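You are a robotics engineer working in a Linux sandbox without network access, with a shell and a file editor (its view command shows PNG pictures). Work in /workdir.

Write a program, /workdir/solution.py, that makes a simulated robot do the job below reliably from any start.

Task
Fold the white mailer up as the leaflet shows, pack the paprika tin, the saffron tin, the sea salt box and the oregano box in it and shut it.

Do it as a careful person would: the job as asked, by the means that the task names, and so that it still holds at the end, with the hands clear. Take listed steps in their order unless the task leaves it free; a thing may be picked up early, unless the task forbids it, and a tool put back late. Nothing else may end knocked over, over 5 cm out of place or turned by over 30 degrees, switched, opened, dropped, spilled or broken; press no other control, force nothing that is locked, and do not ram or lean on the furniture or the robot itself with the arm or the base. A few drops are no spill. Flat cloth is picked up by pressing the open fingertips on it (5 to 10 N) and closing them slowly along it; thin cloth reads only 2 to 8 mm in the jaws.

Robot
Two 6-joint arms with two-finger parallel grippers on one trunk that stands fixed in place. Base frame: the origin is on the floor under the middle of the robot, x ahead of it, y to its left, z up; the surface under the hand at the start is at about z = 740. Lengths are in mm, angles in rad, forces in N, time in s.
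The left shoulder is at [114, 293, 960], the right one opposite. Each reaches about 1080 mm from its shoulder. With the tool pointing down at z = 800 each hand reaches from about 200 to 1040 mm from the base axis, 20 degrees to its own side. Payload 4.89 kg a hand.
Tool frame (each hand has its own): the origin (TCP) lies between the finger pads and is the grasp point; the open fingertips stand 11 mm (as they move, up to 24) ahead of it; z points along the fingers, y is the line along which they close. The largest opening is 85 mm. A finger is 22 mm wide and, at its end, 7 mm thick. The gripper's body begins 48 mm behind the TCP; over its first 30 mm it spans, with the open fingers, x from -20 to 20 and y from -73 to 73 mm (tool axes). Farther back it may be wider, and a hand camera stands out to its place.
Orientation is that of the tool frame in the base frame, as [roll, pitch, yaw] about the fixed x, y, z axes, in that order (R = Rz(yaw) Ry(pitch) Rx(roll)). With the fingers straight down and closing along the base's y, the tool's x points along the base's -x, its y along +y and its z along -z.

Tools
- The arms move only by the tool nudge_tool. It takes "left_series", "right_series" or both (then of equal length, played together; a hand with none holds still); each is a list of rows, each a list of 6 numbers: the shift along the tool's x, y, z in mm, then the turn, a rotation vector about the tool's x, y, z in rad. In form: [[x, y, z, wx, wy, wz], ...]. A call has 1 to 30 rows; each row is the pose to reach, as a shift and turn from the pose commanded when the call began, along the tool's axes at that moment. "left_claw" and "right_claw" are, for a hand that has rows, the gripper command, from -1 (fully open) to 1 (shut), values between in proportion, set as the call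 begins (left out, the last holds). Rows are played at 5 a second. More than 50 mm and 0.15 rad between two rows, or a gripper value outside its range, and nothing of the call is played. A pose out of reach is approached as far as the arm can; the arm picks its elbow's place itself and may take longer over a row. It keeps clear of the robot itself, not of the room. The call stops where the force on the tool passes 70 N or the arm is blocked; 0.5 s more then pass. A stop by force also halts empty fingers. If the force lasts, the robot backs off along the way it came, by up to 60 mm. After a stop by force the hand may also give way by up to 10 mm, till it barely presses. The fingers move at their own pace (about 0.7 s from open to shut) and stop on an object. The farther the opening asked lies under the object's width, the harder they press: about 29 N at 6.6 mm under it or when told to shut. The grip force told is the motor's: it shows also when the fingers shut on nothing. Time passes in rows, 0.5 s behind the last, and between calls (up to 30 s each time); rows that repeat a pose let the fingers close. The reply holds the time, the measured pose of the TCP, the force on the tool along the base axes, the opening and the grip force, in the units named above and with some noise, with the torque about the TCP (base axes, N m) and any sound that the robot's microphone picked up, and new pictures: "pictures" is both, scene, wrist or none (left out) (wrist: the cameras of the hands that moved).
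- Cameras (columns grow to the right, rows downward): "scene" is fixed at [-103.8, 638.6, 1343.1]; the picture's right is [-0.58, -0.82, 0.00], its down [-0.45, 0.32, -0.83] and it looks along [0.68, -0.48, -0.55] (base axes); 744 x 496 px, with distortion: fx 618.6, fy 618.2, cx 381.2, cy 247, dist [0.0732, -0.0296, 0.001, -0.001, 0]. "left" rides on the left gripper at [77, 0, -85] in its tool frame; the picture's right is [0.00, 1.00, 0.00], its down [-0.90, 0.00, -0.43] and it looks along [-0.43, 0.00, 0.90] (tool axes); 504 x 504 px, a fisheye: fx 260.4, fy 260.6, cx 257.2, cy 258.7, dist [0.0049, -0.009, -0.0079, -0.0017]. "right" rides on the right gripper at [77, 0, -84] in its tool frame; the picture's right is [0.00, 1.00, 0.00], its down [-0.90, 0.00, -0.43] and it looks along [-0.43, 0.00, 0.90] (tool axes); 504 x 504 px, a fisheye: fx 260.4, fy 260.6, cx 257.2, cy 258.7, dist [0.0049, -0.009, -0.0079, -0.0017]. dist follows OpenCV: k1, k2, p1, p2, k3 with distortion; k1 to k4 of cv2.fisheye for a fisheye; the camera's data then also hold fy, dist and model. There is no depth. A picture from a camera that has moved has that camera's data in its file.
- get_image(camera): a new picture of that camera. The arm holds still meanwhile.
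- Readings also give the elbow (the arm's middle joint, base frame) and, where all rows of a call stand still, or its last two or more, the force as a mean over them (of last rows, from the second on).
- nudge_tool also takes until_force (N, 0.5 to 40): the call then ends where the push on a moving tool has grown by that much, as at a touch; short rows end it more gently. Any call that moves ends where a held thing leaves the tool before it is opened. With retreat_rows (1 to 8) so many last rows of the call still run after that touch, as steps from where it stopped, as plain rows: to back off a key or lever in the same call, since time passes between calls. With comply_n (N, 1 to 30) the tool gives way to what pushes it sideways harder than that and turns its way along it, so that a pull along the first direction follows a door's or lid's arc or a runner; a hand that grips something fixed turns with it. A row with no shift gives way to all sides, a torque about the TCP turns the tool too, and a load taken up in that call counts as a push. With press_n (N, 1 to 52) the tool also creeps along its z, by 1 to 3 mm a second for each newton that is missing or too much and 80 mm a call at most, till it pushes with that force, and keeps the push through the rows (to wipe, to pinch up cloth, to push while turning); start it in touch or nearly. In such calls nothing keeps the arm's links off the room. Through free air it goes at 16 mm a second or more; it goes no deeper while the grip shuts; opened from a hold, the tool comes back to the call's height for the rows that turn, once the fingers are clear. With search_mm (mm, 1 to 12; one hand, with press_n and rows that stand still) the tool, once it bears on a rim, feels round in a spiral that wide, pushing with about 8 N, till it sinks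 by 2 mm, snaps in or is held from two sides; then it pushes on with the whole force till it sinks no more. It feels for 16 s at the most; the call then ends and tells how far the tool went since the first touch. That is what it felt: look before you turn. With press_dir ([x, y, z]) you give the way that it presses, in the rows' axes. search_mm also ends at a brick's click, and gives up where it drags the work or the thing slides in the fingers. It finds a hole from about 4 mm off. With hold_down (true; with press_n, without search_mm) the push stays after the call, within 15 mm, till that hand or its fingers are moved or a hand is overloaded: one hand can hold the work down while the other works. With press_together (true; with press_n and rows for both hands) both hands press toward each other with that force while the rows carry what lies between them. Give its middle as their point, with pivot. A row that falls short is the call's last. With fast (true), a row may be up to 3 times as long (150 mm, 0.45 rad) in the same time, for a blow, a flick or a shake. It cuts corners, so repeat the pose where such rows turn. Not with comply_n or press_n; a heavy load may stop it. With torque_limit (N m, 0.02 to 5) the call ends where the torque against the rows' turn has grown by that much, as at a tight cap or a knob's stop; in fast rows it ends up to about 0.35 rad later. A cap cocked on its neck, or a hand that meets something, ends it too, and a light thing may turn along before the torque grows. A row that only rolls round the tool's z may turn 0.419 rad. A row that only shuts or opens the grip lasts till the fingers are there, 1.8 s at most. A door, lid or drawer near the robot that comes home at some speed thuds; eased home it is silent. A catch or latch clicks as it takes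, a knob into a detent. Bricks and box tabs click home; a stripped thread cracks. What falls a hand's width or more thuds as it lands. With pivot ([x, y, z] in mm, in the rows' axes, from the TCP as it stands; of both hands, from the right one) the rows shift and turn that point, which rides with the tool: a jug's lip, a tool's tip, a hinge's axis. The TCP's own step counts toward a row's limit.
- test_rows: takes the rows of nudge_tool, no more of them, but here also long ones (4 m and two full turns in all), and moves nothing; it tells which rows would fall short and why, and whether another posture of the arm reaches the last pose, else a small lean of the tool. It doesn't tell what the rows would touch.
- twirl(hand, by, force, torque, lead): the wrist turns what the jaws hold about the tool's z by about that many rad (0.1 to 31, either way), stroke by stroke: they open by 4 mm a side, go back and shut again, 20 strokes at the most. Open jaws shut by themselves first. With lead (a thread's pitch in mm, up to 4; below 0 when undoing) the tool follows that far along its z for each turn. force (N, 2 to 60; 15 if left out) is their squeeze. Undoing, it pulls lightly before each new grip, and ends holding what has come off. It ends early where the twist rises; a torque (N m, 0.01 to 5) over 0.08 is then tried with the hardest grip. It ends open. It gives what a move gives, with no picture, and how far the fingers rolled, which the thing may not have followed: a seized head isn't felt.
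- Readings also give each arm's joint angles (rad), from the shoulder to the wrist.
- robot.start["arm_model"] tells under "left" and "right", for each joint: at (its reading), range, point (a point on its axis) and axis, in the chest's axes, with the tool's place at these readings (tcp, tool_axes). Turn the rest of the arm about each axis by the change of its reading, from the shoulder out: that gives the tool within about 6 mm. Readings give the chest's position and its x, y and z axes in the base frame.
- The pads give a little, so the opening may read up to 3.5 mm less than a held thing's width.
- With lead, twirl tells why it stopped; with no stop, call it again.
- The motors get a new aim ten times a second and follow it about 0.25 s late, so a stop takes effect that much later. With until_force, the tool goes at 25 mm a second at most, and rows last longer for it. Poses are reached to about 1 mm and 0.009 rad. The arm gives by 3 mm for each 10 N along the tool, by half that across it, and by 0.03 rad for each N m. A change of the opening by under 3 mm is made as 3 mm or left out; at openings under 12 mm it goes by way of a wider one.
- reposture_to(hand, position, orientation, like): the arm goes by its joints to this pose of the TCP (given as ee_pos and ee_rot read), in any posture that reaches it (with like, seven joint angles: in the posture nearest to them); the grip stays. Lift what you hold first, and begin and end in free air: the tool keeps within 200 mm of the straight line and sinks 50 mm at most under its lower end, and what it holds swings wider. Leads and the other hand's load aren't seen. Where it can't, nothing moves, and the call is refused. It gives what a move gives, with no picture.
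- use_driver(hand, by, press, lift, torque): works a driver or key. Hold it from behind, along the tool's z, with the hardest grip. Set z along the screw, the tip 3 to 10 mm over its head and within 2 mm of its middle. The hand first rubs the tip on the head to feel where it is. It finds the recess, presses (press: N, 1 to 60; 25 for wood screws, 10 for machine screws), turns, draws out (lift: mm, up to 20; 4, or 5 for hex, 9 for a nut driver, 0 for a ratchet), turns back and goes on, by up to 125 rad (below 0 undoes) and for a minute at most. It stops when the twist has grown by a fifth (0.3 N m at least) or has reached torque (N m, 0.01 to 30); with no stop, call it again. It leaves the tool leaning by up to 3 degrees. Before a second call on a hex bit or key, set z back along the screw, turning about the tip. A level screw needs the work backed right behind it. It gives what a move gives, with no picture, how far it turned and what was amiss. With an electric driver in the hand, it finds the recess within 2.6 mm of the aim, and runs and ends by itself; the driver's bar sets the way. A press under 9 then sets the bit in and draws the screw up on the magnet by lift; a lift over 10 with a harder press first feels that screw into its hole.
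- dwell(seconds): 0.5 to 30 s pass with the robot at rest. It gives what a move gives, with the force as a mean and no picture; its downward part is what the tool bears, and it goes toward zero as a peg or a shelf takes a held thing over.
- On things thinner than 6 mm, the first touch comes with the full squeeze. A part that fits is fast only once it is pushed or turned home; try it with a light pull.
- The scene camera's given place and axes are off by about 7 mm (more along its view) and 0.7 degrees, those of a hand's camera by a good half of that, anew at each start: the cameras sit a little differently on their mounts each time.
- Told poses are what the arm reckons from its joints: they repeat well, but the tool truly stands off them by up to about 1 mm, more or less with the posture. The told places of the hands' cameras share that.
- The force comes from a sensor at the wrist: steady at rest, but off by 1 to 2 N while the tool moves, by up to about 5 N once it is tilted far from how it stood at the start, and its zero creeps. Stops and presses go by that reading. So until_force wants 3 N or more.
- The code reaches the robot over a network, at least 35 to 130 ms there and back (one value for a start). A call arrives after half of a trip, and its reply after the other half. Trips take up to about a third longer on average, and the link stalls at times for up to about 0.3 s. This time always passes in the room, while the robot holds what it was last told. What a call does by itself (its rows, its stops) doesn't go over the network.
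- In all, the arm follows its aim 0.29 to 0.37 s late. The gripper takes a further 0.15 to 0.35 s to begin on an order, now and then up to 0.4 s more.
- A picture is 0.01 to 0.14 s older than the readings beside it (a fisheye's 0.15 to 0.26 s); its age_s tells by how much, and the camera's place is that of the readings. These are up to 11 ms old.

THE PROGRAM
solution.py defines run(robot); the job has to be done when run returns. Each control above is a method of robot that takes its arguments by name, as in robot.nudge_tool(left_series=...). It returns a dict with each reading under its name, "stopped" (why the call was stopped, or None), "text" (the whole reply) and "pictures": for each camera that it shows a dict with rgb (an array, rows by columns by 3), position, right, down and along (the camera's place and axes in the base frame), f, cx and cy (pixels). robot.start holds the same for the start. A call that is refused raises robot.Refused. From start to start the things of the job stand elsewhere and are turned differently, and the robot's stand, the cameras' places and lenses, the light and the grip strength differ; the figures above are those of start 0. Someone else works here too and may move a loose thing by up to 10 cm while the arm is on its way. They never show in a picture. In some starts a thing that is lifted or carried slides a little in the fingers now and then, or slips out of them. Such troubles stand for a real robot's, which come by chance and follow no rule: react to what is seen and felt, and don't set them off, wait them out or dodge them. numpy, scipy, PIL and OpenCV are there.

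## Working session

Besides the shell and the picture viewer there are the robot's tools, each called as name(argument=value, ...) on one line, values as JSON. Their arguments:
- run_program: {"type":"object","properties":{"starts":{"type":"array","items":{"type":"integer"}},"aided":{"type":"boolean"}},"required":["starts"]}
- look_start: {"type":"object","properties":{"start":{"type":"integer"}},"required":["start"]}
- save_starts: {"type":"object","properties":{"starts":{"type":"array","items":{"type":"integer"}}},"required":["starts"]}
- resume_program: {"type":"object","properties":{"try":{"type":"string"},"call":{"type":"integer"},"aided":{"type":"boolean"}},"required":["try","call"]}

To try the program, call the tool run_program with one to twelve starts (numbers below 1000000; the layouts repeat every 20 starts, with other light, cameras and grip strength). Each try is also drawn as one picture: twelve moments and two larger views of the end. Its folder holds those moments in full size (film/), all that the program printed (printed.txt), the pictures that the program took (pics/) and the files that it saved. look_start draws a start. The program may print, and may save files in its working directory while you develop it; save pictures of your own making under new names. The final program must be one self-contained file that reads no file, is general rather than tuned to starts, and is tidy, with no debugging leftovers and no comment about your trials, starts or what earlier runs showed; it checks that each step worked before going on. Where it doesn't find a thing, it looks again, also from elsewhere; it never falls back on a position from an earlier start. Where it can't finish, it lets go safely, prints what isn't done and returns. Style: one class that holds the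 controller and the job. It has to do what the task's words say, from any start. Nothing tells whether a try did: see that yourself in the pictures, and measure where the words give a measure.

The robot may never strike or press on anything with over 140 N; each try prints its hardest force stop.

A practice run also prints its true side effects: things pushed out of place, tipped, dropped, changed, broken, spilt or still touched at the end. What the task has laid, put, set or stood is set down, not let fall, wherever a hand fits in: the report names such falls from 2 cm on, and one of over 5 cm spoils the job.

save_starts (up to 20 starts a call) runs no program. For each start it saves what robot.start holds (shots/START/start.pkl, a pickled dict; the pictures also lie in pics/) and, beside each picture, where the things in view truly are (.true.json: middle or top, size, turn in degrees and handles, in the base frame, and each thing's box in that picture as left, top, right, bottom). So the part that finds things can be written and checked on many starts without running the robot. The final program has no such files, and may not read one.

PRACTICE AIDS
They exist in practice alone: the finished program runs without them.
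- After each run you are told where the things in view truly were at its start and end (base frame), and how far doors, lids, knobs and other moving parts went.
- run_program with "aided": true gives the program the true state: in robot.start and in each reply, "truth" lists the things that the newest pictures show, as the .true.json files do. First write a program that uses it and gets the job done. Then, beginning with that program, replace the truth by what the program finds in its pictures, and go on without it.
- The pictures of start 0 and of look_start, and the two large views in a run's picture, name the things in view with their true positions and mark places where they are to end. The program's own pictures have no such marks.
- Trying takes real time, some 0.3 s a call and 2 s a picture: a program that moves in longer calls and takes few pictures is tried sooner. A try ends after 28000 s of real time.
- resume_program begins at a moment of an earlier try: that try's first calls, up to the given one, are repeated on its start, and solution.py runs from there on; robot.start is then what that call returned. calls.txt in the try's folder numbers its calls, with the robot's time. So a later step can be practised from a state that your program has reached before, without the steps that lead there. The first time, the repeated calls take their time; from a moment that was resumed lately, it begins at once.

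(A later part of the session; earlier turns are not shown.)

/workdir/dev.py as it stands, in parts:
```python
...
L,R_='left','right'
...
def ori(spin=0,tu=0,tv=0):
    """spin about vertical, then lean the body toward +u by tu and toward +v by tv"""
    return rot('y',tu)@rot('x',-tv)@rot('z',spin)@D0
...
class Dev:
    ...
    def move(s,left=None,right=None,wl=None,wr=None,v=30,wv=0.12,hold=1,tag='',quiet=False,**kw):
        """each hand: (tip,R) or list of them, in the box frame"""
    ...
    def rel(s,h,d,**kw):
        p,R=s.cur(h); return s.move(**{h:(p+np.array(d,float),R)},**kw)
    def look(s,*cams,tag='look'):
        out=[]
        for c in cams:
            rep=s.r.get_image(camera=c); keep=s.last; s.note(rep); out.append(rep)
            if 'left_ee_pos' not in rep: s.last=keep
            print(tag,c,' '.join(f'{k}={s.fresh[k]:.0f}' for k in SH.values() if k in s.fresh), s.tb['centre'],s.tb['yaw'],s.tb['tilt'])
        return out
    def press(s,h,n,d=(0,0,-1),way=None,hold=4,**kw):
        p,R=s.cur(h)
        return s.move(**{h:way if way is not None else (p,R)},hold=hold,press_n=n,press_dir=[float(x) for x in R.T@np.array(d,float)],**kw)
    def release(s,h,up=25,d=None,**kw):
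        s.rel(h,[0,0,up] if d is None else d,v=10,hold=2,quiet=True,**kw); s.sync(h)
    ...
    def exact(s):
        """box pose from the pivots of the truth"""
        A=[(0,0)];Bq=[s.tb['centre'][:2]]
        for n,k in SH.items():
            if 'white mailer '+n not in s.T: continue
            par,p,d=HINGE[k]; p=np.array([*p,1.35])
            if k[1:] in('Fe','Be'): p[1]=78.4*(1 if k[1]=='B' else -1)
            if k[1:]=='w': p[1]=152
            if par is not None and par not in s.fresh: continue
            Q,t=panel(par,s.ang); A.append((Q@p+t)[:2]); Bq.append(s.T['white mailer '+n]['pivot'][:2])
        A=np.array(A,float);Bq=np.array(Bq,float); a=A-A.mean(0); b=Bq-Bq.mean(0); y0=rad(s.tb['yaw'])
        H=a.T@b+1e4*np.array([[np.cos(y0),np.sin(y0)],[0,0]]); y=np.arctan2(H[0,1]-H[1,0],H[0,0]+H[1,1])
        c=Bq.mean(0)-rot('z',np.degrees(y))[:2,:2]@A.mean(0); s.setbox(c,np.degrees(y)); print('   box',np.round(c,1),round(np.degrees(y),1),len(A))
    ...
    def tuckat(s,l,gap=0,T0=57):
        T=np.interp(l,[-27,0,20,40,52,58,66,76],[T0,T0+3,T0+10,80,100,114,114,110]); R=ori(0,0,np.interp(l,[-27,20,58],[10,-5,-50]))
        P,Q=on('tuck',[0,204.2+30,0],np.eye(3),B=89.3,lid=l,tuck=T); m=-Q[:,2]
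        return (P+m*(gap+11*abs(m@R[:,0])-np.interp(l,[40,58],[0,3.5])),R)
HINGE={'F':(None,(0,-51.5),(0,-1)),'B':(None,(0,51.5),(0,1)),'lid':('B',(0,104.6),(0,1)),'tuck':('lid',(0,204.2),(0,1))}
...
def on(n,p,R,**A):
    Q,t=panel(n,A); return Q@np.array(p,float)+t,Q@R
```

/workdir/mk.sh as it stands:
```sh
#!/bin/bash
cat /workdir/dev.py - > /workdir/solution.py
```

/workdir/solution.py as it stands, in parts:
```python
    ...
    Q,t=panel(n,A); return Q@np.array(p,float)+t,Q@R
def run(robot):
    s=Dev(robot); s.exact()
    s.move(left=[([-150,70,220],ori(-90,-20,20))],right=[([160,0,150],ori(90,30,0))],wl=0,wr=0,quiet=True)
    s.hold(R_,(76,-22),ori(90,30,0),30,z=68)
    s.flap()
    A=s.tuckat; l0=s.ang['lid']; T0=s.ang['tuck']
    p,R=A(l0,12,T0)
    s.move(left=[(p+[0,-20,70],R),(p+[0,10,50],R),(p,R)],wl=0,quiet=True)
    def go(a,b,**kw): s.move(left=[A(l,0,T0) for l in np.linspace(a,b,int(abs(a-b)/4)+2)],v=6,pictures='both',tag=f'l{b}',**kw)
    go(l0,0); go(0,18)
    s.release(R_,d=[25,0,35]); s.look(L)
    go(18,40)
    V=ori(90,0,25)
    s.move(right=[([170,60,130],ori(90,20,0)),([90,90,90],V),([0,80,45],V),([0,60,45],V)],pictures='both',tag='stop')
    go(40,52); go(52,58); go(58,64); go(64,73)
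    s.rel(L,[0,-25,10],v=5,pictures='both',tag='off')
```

resume_program(try="035_start13", call=185, aided=true)

```text
start 13: the program ran to its end; ended at 508 s after 23 calls; force stops 0; side effects: kit box back is still touched; kit box right side is still touched; kit box right dust is still touched; picture: runs/036_start13/film.png
truly, at the start (base frame, mm): white mailer middle [554.0, 11.0, 741.0], turned -80.0 degrees; paprika tin middle [562.0, 277.0, 749.0], turned 56.0 degrees; white mailer inside top [558.0, 12.0, 743.0], turned -80.0 degrees; saffron tin middle [785.0, -158.0, 748.0], turned -69.0 degrees; sea salt box middle [536.0, -345.0, 749.0], turned -167.0 degrees; oregano box middle [537.0, 426.0, 749.0], turned -129.0 degrees; white mailer left inner wall middle [524.0, 183.0, 741.0], turned to -0.0 degrees (shut 90.0, open 0.0); white mailer left wall top middle [529.0, 154.0, 741.0], turned to -0.0 degrees (shut 90.0, open 0.0); white mailer right inner wall middle [585.0, -160.0, 741.0], turned to -0.0 degrees (shut 90.0, open 0.0); white mailer right wall top middle [580.0, -131.0, 741.0], turned to -0.0 degrees (shut 90.0, open 0.0); white mailer left outer wall middle [534.0, 125.0, 741.0], turned to -0.0 degrees (shut 90.0, open 0.0); white mailer left back ear middle [611.0, 130.0, 741.0], turned to 0.0 degrees (shut 90.0, open 0.0); white mailer right back ear middle [648.0, -81.0, 741.0], turned to 0.0 degrees (shut 90.0, open 0.0); white mailer right outer wall middle [574.0, -102.0, 741.0], turned to -0.0 degrees (shut 90.0, open 0.0); white mailer right lid wing middle [724.0, -56.0, 741.0], turned to 0.0 degrees (shut 90.0, open 0.0); white mailer left front ear middle [460.0, 104.0, 741.0], turned to -0.0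 degrees (shut 90.0, open 0.0)
truly, at the end (base frame, mm): white mailer middle [522.0, 93.0, 742.0], turned -69.0 degrees; paprika tin middle [563.0, 277.0, 749.0], turned 56.0 degrees; white mailer inside top [525.0, 95.0, 743.0], turned -69.0 degrees; saffron tin middle [785.0, -158.0, 748.0], turned -69.0 degrees; sea salt box middle [536.0, -345.0, 749.0], turned -167.0 degrees; oregano box middle [537.0, 426.0, 749.0], turned -129.0 degrees; white mailer right lid wing middle [580.0, 33.0, 846.0], turned to 91.2 degrees (shut 90.0, open 0.0); white mailer right wall top middle [551.0, 14.0, 794.0], turned to 94.0 degrees (shut 90.0, open 0.0); white mailer right outer wall middle [552.0, 11.0, 768.0], turned to 90.4 degrees (shut 90.0, open 0.0); white mailer front wall middle [473.0, 75.0, 768.0], turned to 89.6 degrees (shut 90.0, open 0.0); white mailer lid middle [571.0, 112.0, 844.0], turned to -2.8 degrees (shut 90.0, open 0.0); white mailer back wall middle [569.0, 111.0, 768.0], turned to 90.9 degrees (shut 90.0, open 0.0); white mailer tuck flap middle [561.0, 108.0, 914.0], turned to 33.7 degrees (shut 90.0, open 0.0); white mailer left lid wing middle [526.0, 177.0, 846.0], turned to 91.8 degrees (shut 90.0, open 0.0); white mailer left wall top middle [492.0, 173.0, 794.0], turned to 94.2 degrees (shut 90.0, open 0.0); white mailer left inner wall middle [493.0, 170.0, 768.0], turned to 85.0 degrees (shut 90.0, open 0.0)
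truly, parts that move: white mailer left inner wall turns from 90 (shut) to 0 (open) degrees: -0 at the start, -0 to 85 on the way, 85 at the end; white mailer left wall top turns from 90 (shut) to 0 (open) degrees: -0 at the start, -0 to 94.7 on the way, 94.2 at the end; white mailer right inner wall turns from 90 (shut) to 0 (open) degrees: -0 at the start, -0 to 85.1 on the way, 85.1 at the end; white mailer right wall top turns from 90 (shut) to 0 (open) degrees: -0 at the start, -0 to 95.1 on the way, 94 at the end; white mailer left outer wall turns from 90 (shut) to 0 (open) degrees: -0 at the start, -0 to 89.5 on the way, 89.5 at the end; white mailer left back ear turns from 90 (shut) to 0 (open) degrees: 0 at the start, 0 to 0 on the way, 0 at the end; white mailer right back ear turns from 90 (shut) to 0 (open) degrees: 0 at the start, 0 to 89.5 on the way, 89.5 at the end; white mailer right outer wall turns from 90 (shut) to 0 (open) degrees: -0 at the start, -0 to 90.4 on the way, 90.4 at the end
   box [542.9  13.7] -80.4 10
hold    R 76.0,-21.3,60.2 F -0.6,-6.5,26.4 w0 | Li=84 Lt=95 Ri=84 Rt=95 Ro=90 F=90 B=89 lid=-27 Lw=92 Rw=90 box=567,18,-80,0
pinch   L -15.5,108.3,161.0 F -1.3,0.6,0.0 w0 (r -0,-5,30) | Lt=94 Ri=84 Rt=95 Ro=90 F=90 B=90 lid=-31 tuck=20 Lw=92 Rw=90 box=567,18,-80,0
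turn    L -15.5,91.8,142.6 F 4.4,-0.3,2.0 w0 (r -0,-5,30) | Ri=84 Rt=95 Ro=90 F=90 B=90 lid=-30 tuck=20 RFe=90 RBe=90 Lw=92 Rw=90 box=568,18,-80,0
free    L -16.2,72.5,207.2 F 1.7,-0.4,0.4 w22 (r 0,-4,30) | Li=85 Lt=94 Ri=84 Rt=95 Ro=90 F=90 B=90 lid=-30 tuck=20 Lw=92 Rw=90 box=568,18,-80,0
l0      L -0.6,52.6,187.8 F -1.0,0.3,2.3 w0 (r 0,-3,30) | Lt=94 Ri=84 Rt=95 Ro=90 F=90 B=91 lid=-5 tuck=49 Lw=92 Rw=90 box=568,18,-80,0
l18     L -0.3,7.1,177.8 F -0.2,0.2,0.2 w0 (r 0,-4,30) | Lt=94 Ri=84 Rt=95 Ro=90 F=90 B=91 lid=-2 tuck=34 Lw=92 Rw=90 box=568,18,-80,0
look left Lt=94 Ri=84 Rt=95 Ro=90 F=90 B=91 lid=-2 tuck=34 Lw=92 Rw=90 [570.0, 12.0, 742.0] -82.0 0
l40     L 0.1,-37.1,118.5 F 1.7,-0.4,0.7 w0 | Li=85 Lt=94 Ri=84 Rt=95 Ro=90 F=90 lid=-2 tuck=34 Lw=92 Rw=90 box=570,12,-82,0
stop    R -0.6,63.6,51.7 F 0.5,3.6,14.9 w0 | Lt=94 Ri=85 Rt=94 Ro=90 F=90 B=91 lid=-3 tuck=34 Lw=92 Rw=92 box=522,93,-69,0
l52     L 0.5,-42.7,92.3 F 2.5,-0.6,1.2 w0 (r 1,3,15) | Lt=94 Ri=85 Rt=94 Ro=90 F=90 B=91 lid=-3 tuck=34 Lw=92 Rw=91 box=522,93,-69,0
l58     L 0.5,-40.2,80.4 F 2.5,-0.5,1.6 w0 (r 1,3,15) | Li=85 Lt=94 Ri=85 Rt=94 Ro=90 F=90 B=91 lid=-3 tuck=34 Lw=92 Rw=91 box=522,93,-69,0
l64     L 0.4,-42.7,70.5 F 3.0,-0.4,1.5 w0 (r 0,3,15) | Li=85 Lt=94 Ri=85 Rt=94 Ro=90 F=90 B=91 lid=-3 tuck=34 Lw=92 Rw=91 box=522,93,-69,0
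l73     L 0.8,-46.5,55.1 F 2.9,-0.7,1.0 w0 (r 0,2,15) | Li=85 Lt=94 Rt=94 Ro=90 F=90 B=91 lid=-3 tuck=34 Lw=92 Rw=91 box=522,93,-69,0
off     L 0.9,-71.3,65.3 F 3.2,-0.5,1.1 w0 (r 0,2,15) | Li=85 Lt=94 Rt=94 Ro=90 F=90 B=91 lid=-3 tuck=34 Lw=92 Rw=91 box=522,93,-69,0
```

```bash
cd /workdir && python - <<'EOF'
t=open('dev.py').read()
t=t.replace("""            if par is not None and par not in s.fresh: continue
""","""            q=par
            while q is not None and q in s.fresh: q=HINGE[q][0]
            if q is not None: continue
""")
open('dev.py','w').write(t)
r=open('solution.py').read(); open('solution.py','w').write(t+r[r.index('def run('):])
EOF
```

```text
(no output)
```

resume_program(try="035_start13", call=185, aided=true)

```text
start 13: the program ran to its end; ended at 507 s after 23 calls; force stops 0; side effects: none; picture: runs/037_start13/film.png
truly, at the start (base frame, mm): white mailer middle [554.0, 11.0, 741.0], turned -80.0 degrees; paprika tin middle [562.0, 277.0, 749.0], turned 56.0 degrees; white mailer inside top [558.0, 12.0, 743.0], turned -80.0 degrees; saffron tin middle [785.0, -158.0, 748.0], turned -69.0 degrees; sea salt box middle [536.0, -345.0, 749.0], turned -167.0 degrees; oregano box middle [537.0, 426.0, 749.0], turned -129.0 degrees; white mailer left inner wall middle [524.0, 183.0, 741.0], turned to -0.0 degrees (shut 90.0, open 0.0); white mailer left wall top middle [529.0, 154.0, 741.0], turned to -0.0 degrees (shut 90.0, open 0.0); white mailer right inner wall middle [585.0, -160.0, 741.0], turned to -0.0 degrees (shut 90.0, open 0.0); white mailer right wall top middle [580.0, -131.0, 741.0], turned to -0.0 degrees (shut 90.0, open 0.0); white mailer left outer wall middle [534.0, 125.0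, 741.0], turned to -0.0 degrees (shut 90.0, open 0.0); white mailer left back ear middle [611.0, 130.0, 741.0], turned to 0.0 degrees (shut 90.0, open 0.0); white mailer right back ear middle [648.0, -81.0, 741.0], turned to 0.0 degrees (shut 90.0, open 0.0); white mailer right outer wall middle [574.0, -102.0, 741.0], turned to -0.0 degrees (shut 90.0, open 0.0); white mailer right lid wing middle [724.0, -56.0, 741.0], turned to 0.0 degrees (shut 90.0, open 0.0); white mailer left front ear middle [460.0, 104.0, 741.0], turned to -0.0 degrees (shut 90.0, open 0.0)
truly, at the end (base frame, mm): white mailer middle [569.0, 13.0, 741.0], turned -82.0 degrees; paprika tin middle [563.0, 277.0, 749.0], turned 56.0 degrees; white mailer inside top [573.0, 14.0, 743.0], turned -82.0 degrees; saffron tin middle [785.0, -158.0, 748.0], turned -69.0 degrees; sea salt box middle [536.0, -345.0, 749.0], turned -167.0 degrees; oregano box middle [537.0, 426.0, 749.0], turned -129.0 degrees; white mailer back wall middle [620.0, 21.0, 768.0], turned to 91.3 degrees (shut 90.0, open 0.0); white mailer lid middle [599.0, 18.0, 840.0], turned to 23.2 degrees (shut 90.0, open 0.0); white mailer front wall middle [518.0, 6.0, 768.0], turned to 89.8 degrees (shut 90.0, open 0.0); white mailer left lid wing middle [570.0, 91.0, 833.0], turned to 92.0 degrees (shut 90.0, open 0.0); white mailer tuck flap middle [556.0, 11.0, 886.0], turned to 63.0 degrees (shut 90.0, open 0.0); white mailer right lid wing middle [592.0, -61.0, 833.0], turned to 90.0 degrees (shut 90.0, open 0.0); white mailer left wall top middle [557.0, 98.0, 794.0], turned to 94.6 degrees (shut 90.0, open 0.0); white mailer left inner wall middle [558.0, 94.0, 768.0], turned to 84.6 degrees (shut 90.0, open 0.0); white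 mailer left outer wall middle [557.0, 101.0, 768.0], turned to 89.5 degrees (shut 90.0, open 0.0); white mailer right wall top middle [581.0, -71.0, 794.0], turned to 94.8 degrees (shut 90.0, open 0.0)
truly, parts that move: white mailer left inner wall turns from 90 (shut) to 0 (open) degrees: -0 at the start, -0 to 84.6 on the way, 84.6 at the end; white mailer left wall top turns from 90 (shut) to 0 (open) degrees: -0 at the start, -0 to 94.7 on the way, 94.6 at the end; white mailer right inner wall turns from 90 (shut) to 0 (open) degrees: -0 at the start, -0 to 84.6 on the way, 84.4 at the end; white mailer right wall top turns from 90 (shut) to 0 (open) degrees: -0 at the start, -0 to 94.8 on the way, 94.8 at the end; white mailer left outer wall turns from 90 (shut) to 0 (open) degrees: -0 at the start, -0 to 89.5 on the way, 89.5 at the end; white mailer left back ear turns from 90 (shut) to 0 (open) degrees: 0 at the start, 0 to 0 on the way, 0 at the end; white mailer right back ear turns from 90 (shut) to 0 (open) degrees: 0 at the start, 0 to 89.5 on the way, 89.5 at the end; white mailer right outer wall turns from 90 (shut) to 0 (open) degrees: -0 at the start, -0 to 90.1 on the way, 89.5 at the end
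   box [566.6  17.7] -80.4 7
hold    R 76.3,-21.4,60.4 F -0.5,-7.1,26.1 w0 | Lt=95 Ri=84 Rt=95 Ro=90 F=90 B=89 lid=-27 Lw=92 Rw=90 box=567,18,-80,0
pinch   L -15.9,106.7,159.9 F -0.5,0.4,-0.2 w3 (r -1,-7,31) | Lt=95 Ri=85 Rt=95 Ro=90 F=90 B=90 lid=-27 Lw=92 Rw=90 box=567,18,-80,0
turn    L -16.3,89.6,143.8 F 5.5,-0.1,5.8 w3 (r -1,-4,30) | Ri=84 Rt=95 Ro=90 F=90 B=89 lid=-32 tuck=105 RFe=90 RBe=90 Lw=92 Rw=90 box=568,18,-81,0
free    L -15.4,71.3,205.6 F 1.3,-0.4,0.4 w22 (r -0,-4,30) | Li=85 Lt=95 Ri=84 Rt=95 Ro=90 F=90 B=91 lid=-29 tuck=55 Lw=92 Rw=90 box=568,18,-81,0
l0      L -0.9,31.5,175.9 F -0.3,0.7,0.8 w0 (r -1,-3,30) | Ri=84 Rt=95 Ro=90 F=90 B=91 lid=-3 tuck=62 RFe=90 Lw=92 Rw=90 box=568,18,-81,0
l18     L -0.9,-7.1,157.5 F 0.7,0.6,0.8 w0 (r -1,-3,30) | Lt=95 Ri=84 Rt=95 Ro=90 F=90 B=91 lid=14 tuck=69 Lw=92 Rw=90 box=568,18,-80,0
look left Lt=95 Ri=84 Rt=95 Ro=90 F=90 B=91 lid=13 tuck=71 Lw=92 Rw=90 [568.0, 12.0, 741.0] -81.0 0
l40     L -0.5,-38.5,118.4 F 1.9,-0.7,3.8 w0 | Li=85 Lt=95 Ri=84 Rt=95 Ro=90 F=90 lid=34 tuck=85 Lw=92 Rw=90 box=569,12,-81,0
stop    R 0.1,60.8,45.4 F -0.3,-0.0,0.2 w0 | Li=85 Lt=95 Lo=90 Rt=95 F=90 B=91 lid=32 tuck=86 Lw=92 Rw=90 box=570,13,-82,0
l52     L -0.4,-43.7,90.8 F 2.2,-3.0,4.2 w0 | Li=85 Lt=95 Lo=90 Rt=95 F=90 B=91 lid=44 tuck=101 Lw=92 Rw=90 box=571,12,-81,0
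l58     L -0.5,-41.3,79.1 F 2.9,-3.4,4.0 w0 | Li=85 Lt=95 Lo=90 Rt=95 F=90 B=91 lid=50 tuck=111 Lw=92 Rw=90 box=571,12,-81,0
l64     L -0.7,-43.8,69.0 F 3.0,-3.0,3.5 w0 | Li=85 Lt=95 Lo=90 Rt=95 F=90 B=91 lid=51 tuck=112 Lw=92 Rw=90 box=571,12,-81,0
l73     L -0.7,-46.7,54.1 F 3.3,-0.4,1.2 w0 | Li=85 Lt=95 Lo=90 Rt=95 F=90 B=91 lid=23 tuck=63 Lw=92 Rw=90 box=569,13,-82,0
off     L -0.5,-72.1,64.3 F 3.1,-0.4,0.9 w0 | Li=85 Lt=95 Lo=90 Rt=95 F=90 B=91 lid=23 tuck=63 Lw=92 Rw=90 box=569,13,-82,0
```

```bash
cd /workdir && python - <<'EOF'
t=open('dev.py').read()
t=t.replace("HINGE={",'''    def lidat(s,l,gap=0,r=42):
        R=ori(90,0,np.interp(l,[35,90],[30,10])); P,Q=on('lid',[0,104.6+r,0],np.eye(3),B=90.5,lid=l-1); m=-Q[:,2]
        return (P+m*(gap+7*abs(m@R[:,1])-1.5),R)
HINGE={''').replace("[0,204.2+30,0]","[0,204.2+32,0]").replace("np.interp(l,[40,58],[0,3.5])","np.interp(l,[40,58],[0,1.5])")
open('dev.py','w').write(t)
EOF
./mk.sh <<'EOF'
def run(robot):
    s=Dev(robot); s.exact(); s.w[L]=0; s.w[R_]=0
    A=s.tuckat; D=s.lidat
    p,R=D(34,25)
    s.move(right=[([170,50,170],ori(90,20,0)),(p+[70,20,40],R),(p,R)],quiet=True)
    s.move(right=D(38),v=4,pictures='both',tag='on')
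    def go(a,b,**kw):
        ls=np.linspace(a,b,int(abs(a-b)/4)+2); s.move(left=[A(l) for l in ls],right=[D(l) for l in ls],v=6,pictures='both',tag=f'l{b}',**kw)
    go(40,52); go(52,58); go(58,64); go(64,70)
    s.rel(L,[0,-25,10],v=5,pictures='both',tag='off')
    for a,b in ((70,80),(80,91)): s.move(right=[D(l) for l in np.linspace(a,b,4)],v=3,pictures='both',tag=f'l{b}',hold=3)
    s.press(R_,20,hold=10,pictures='both',tag='press')
    s.release(R_,45); s.look('right','scene')
    s.move(right=[([0,-32,80],ori(90)),([0,-32,72],ori(90))],quiet=True)
    s.rel(R_,[0,0,-22],v=1.5,until_force=6,pictures='both',tag='touch')
    s.press(R_,15,hold=20,pictures='both',tag='press')
    s.release(R_,60); s.look('right','scene')
    robot.dwell(seconds=20); s.look('scene')
EOF
```

```text
(no output)
```

resume_program(try="037_start13", call=202, aided=true)

```text
start 13: the program ran to its end; ended at 551 s after 21 calls; force stops 0; side effects: kit box flap is still touched; picture: runs/038_start13/film.png
truly, at the start (base frame, mm): white mailer middle [554.0, 11.0, 741.0], turned -80.0 degrees; paprika tin middle [562.0, 277.0, 749.0], turned 56.0 degrees; white mailer inside top [558.0, 12.0, 743.0], turned -80.0 degrees; saffron tin middle [785.0, -158.0, 748.0], turned -69.0 degrees; sea salt box middle [536.0, -345.0, 749.0], turned -167.0 degrees; oregano box middle [537.0, 426.0, 749.0], turned -129.0 degrees; white mailer left inner wall middle [524.0, 183.0, 741.0], turned to -0.0 degrees (shut 90.0, open 0.0); white mailer left wall top middle [529.0, 154.0, 741.0], turned to -0.0 degrees (shut 90.0, open 0.0); white mailer right inner wall middle [585.0, -160.0, 741.0], turned to -0.0 degrees (shut 90.0, open 0.0); white mailer right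 wall top middle [580.0, -131.0, 741.0], turned to -0.0 degrees (shut 90.0, open 0.0); white mailer left outer wall middle [534.0, 125.0, 741.0], turned to -0.0 degrees (shut 90.0, open 0.0); white mailer left back ear middle [611.0, 130.0, 741.0], turned to 0.0 degrees (shut 90.0, open 0.0); white mailer right back ear middle [648.0, -81.0, 741.0], turned to 0.0 degrees (shut 90.0, open 0.0); white mailer right outer wall middle [574.0, -102.0, 741.0], turned to -0.0 degrees (shut 90.0, open 0.0); white mailer right lid wing middle [724.0, -56.0, 741.0], turned to 0.0 degrees (shut 90.0, open 0.0); white mailer left front ear middle [460.0, 104.0, 741.0], turned to -0.0 degrees (shut 90.0, open 0.0)
truly, at the end (base frame, mm): white mailer middle [566.0, 12.0, 741.0], turned -81.0 degrees; paprika tin middle [563.0, 277.0, 749.0], turned 56.0 degrees; white mailer inside top [570.0, 12.0, 743.0], turned -81.0 degrees; saffron tin middle [785.0, -158.0, 748.0], turned -69.0 degrees; sea salt box middle [536.0, -345.0, 749.0], turned -167.0 degrees; oregano box middle [537.0, 426.0, 749.0], turned -129.0 degrees; white mailer tuck flap middle [502.0, 2.0, 806.0], turned to 50.7 degrees (shut 90.0, open 0.0); white mailer front wall middle [516.0, 4.0, 768.0], turned to 90.6 degrees (shut 90.0, open 0.0); white mailer lid middle [568.0, 12.0, 807.0], turned to 74.0 degrees (shut 90.0, open 0.0); white mailer right lid wing middle [574.0, -65.0, 789.0], turned to 90.0 degrees (shut 90.0, open 0.0); white mailer left wall top middle [554.0, 96.0, 794.0], turned to 94.5 degrees (shut 90.0, open 0.0); white mailer right wall top middle [579.0, -73.0, 794.0], turned to 94.7 degrees (shut 90.0, open 0.0); white mailer right inner wall middle [579.0, -69.0, 768.0], turned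 to 84.5 degrees (shut 90.0, open 0.0); white mailer back wall middle [617.0, 19.0, 768.0], turned to 91.3 degrees (shut 90.0, open 0.0); white mailer left outer wall middle [553.0, 99.0, 768.0], turned to 89.5 degrees (shut 90.0, open 0.0); white mailer right outer wall middle [580.0, -76.0, 768.0], turned to 89.5 degrees (shut 90.0, open 0.0)
truly, parts that move: white mailer left inner wall turns from 90 (shut) to 0 (open) degrees: -0 at the start, -0 to 84.6 on the way, 84.6 at the end; white mailer left wall top turns from 90 (shut) to 0 (open) degrees: -0 at the start, -0 to 94.7 on the way, 94.5 at the end; white mailer right inner wall turns from 90 (shut) to 0 (open) degrees: -0 at the start, -0 to 84.6 on the way, 84.5 at the end; white mailer right wall top turns from 90 (shut) to 0 (open) degrees: -0 at the start, -0 to 94.8 on the way, 94.7 at the end; white mailer left outer wall turns from 90 (shut) to 0 (open) degrees: -0 at the start, -0 to 89.5 on the way, 89.5 at the end; white mailer left back ear turns from 90 (shut) to 0 (open) degrees: 0 at the start, 0 to 0 on the way, 0 at the end; white mailer right back ear turns from 90 (shut) to 0 (open) degrees: 0 at the start, 0 to 0 on the way, 0 at the end; white mailer right outer wall turns from 90 (shut) to 0 (open) degrees: -0 at the start, -0 to 90.1 on the way, 89.5 at the end
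   box [568.6  12.2] -81.2 5
on      R 0.1,29.5,90.9 F 0.6,1.1,1.9 w0 | Li=85 Lt=95 Ri=84 Rt=95 F=90 B=92 lid=34 tuck=83 Lw=92 Rw=90 box=571,12,-82,0
l52     L 0.3,-45.5,90.0 F 2.9,-4.3,3.2 w0 R 0.2,20.3,82.4 F 0.3,2.2,1.3 w0 | Li=85 Lt=95 Ri=84 Rt=95 F=90 B=91 lid=52 tuck=90 Lw=92 Rw=90 box=574,12,-82,0
l58     L 0.2,-43.2,76.4 F 3.5,-4.4,2.5 w0 R 0.0,17.5,79.0 F -0.4,1.4,1.9 w0 | Li=85 Lt=95 Ri=84 Rt=95 F=90 B=91 lid=62 tuck=81 Lw=92 Rw=90 box=583,14,-81,0
l64     L 0.2,-44.4,66.5 F 3.4,-1.3,2.4 w0 R 0.3,13.9,74.7 F 0.5,0.3,1.0 w0 | Lt=95 Lo=90 Ri=84 Rt=95 Ro=90 F=90 B=91 lid=69 tuck=69 Rw=90 box=587,14,-81,0
l70     L 0.2,-46.9,56.1 F 3.4,-1.0,2.5 w0 R 0.2,12.4,69.6 F 0.2,-0.6,0.7 w0 | Lo=90 Ri=84 Rt=95 Ro=90 F=90 B=91 lid=75 tuck=64 Rw=90 box=588,14,-81,0
off     L -0.7,-72.3,67.0 F 3.1,-0.1,0.8 w0 | Lo=90 Ri=84 Rt=95 Ro=90 F=90 B=91 lid=74 tuck=55 Rw=90 box=588,14,-81,0
l80     R -0.1,10.4,63.1 F 0.5,0.0,2.5 w0 | Lo=90 Ri=84 Rt=95 Ro=90 F=90 B=91 lid=81 tuck=55 Rw=90 box=587,15,-81,0
l91     R -0.1,9.6,58.8 F 0.8,-2.8,8.8 w0 | Lt=95 Lo=90 Ri=84 Rt=95 Ro=90 F=90 B=91 lid=86 tuck=46 Rw=90 box=586,15,-81,0
press   R -0.0,10.1,57.8 F 2.6,-4.9,18.8 w0 | Lt=95 Lo=90 Ri=84 Rt=95 Ro=90 F=90 B=91 lid=87 tuck=33 Rw=90 box=586,15,-81,0
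look right Lt=95 Lo=90 Ri=84 Rt=95 Ro=90 F=91 B=91 lid=66 tuck=51 Rw=90 [583.0, 14.0, 741.0] -81.0 0
look scene Lo=90 Ri=84 Rt=95 Ro=90 F=91 B=91 lid=66 tuck=51 Rw=90 [583.0, 14.0, 741.0] -81.0 0
touch   R -0.2,-32.8,59.6 F 0.8,-0.1,2.2 w0 STOP:stopped in row 12 (right hand): the force on the tool changed by as much as was asked; the | Lo=90 Ri=84 Rt=95 Ro=90 F=91 B=91 lid=86 tuck=43 Rw=90 box=567,12,-81,0
press   R -0.4,-32.6,57.9 F 2.1,-3.0,14.1 w0 | Lt=95 Lo=90 Ri=84 Rt=95 Ro=90 F=91 B=91 lid=87 tuck=33 Rw=90 box=568,12,-81,0
look right Lt=94 Lo=90 Ri=84 Rt=95 Ro=90 F=91 B=91 lid=74 tuck=50 Rw=90 [566.0, 11.0, 741.0] -81.0 0
look scene Lt=94 Lo=90 Ri=84 Rt=95 Ro=90 F=91 B=91 lid=74 tuck=50 Rw=90 [566.0, 11.0, 741.0] -81.0 0
look scene Lt=94 Lo=90 Ri=84 Rt=95 Ro=90 F=91 B=91 lid=74 tuck=51 Rw=90 [566.0, 12.0, 741.0] -81.0 0
```

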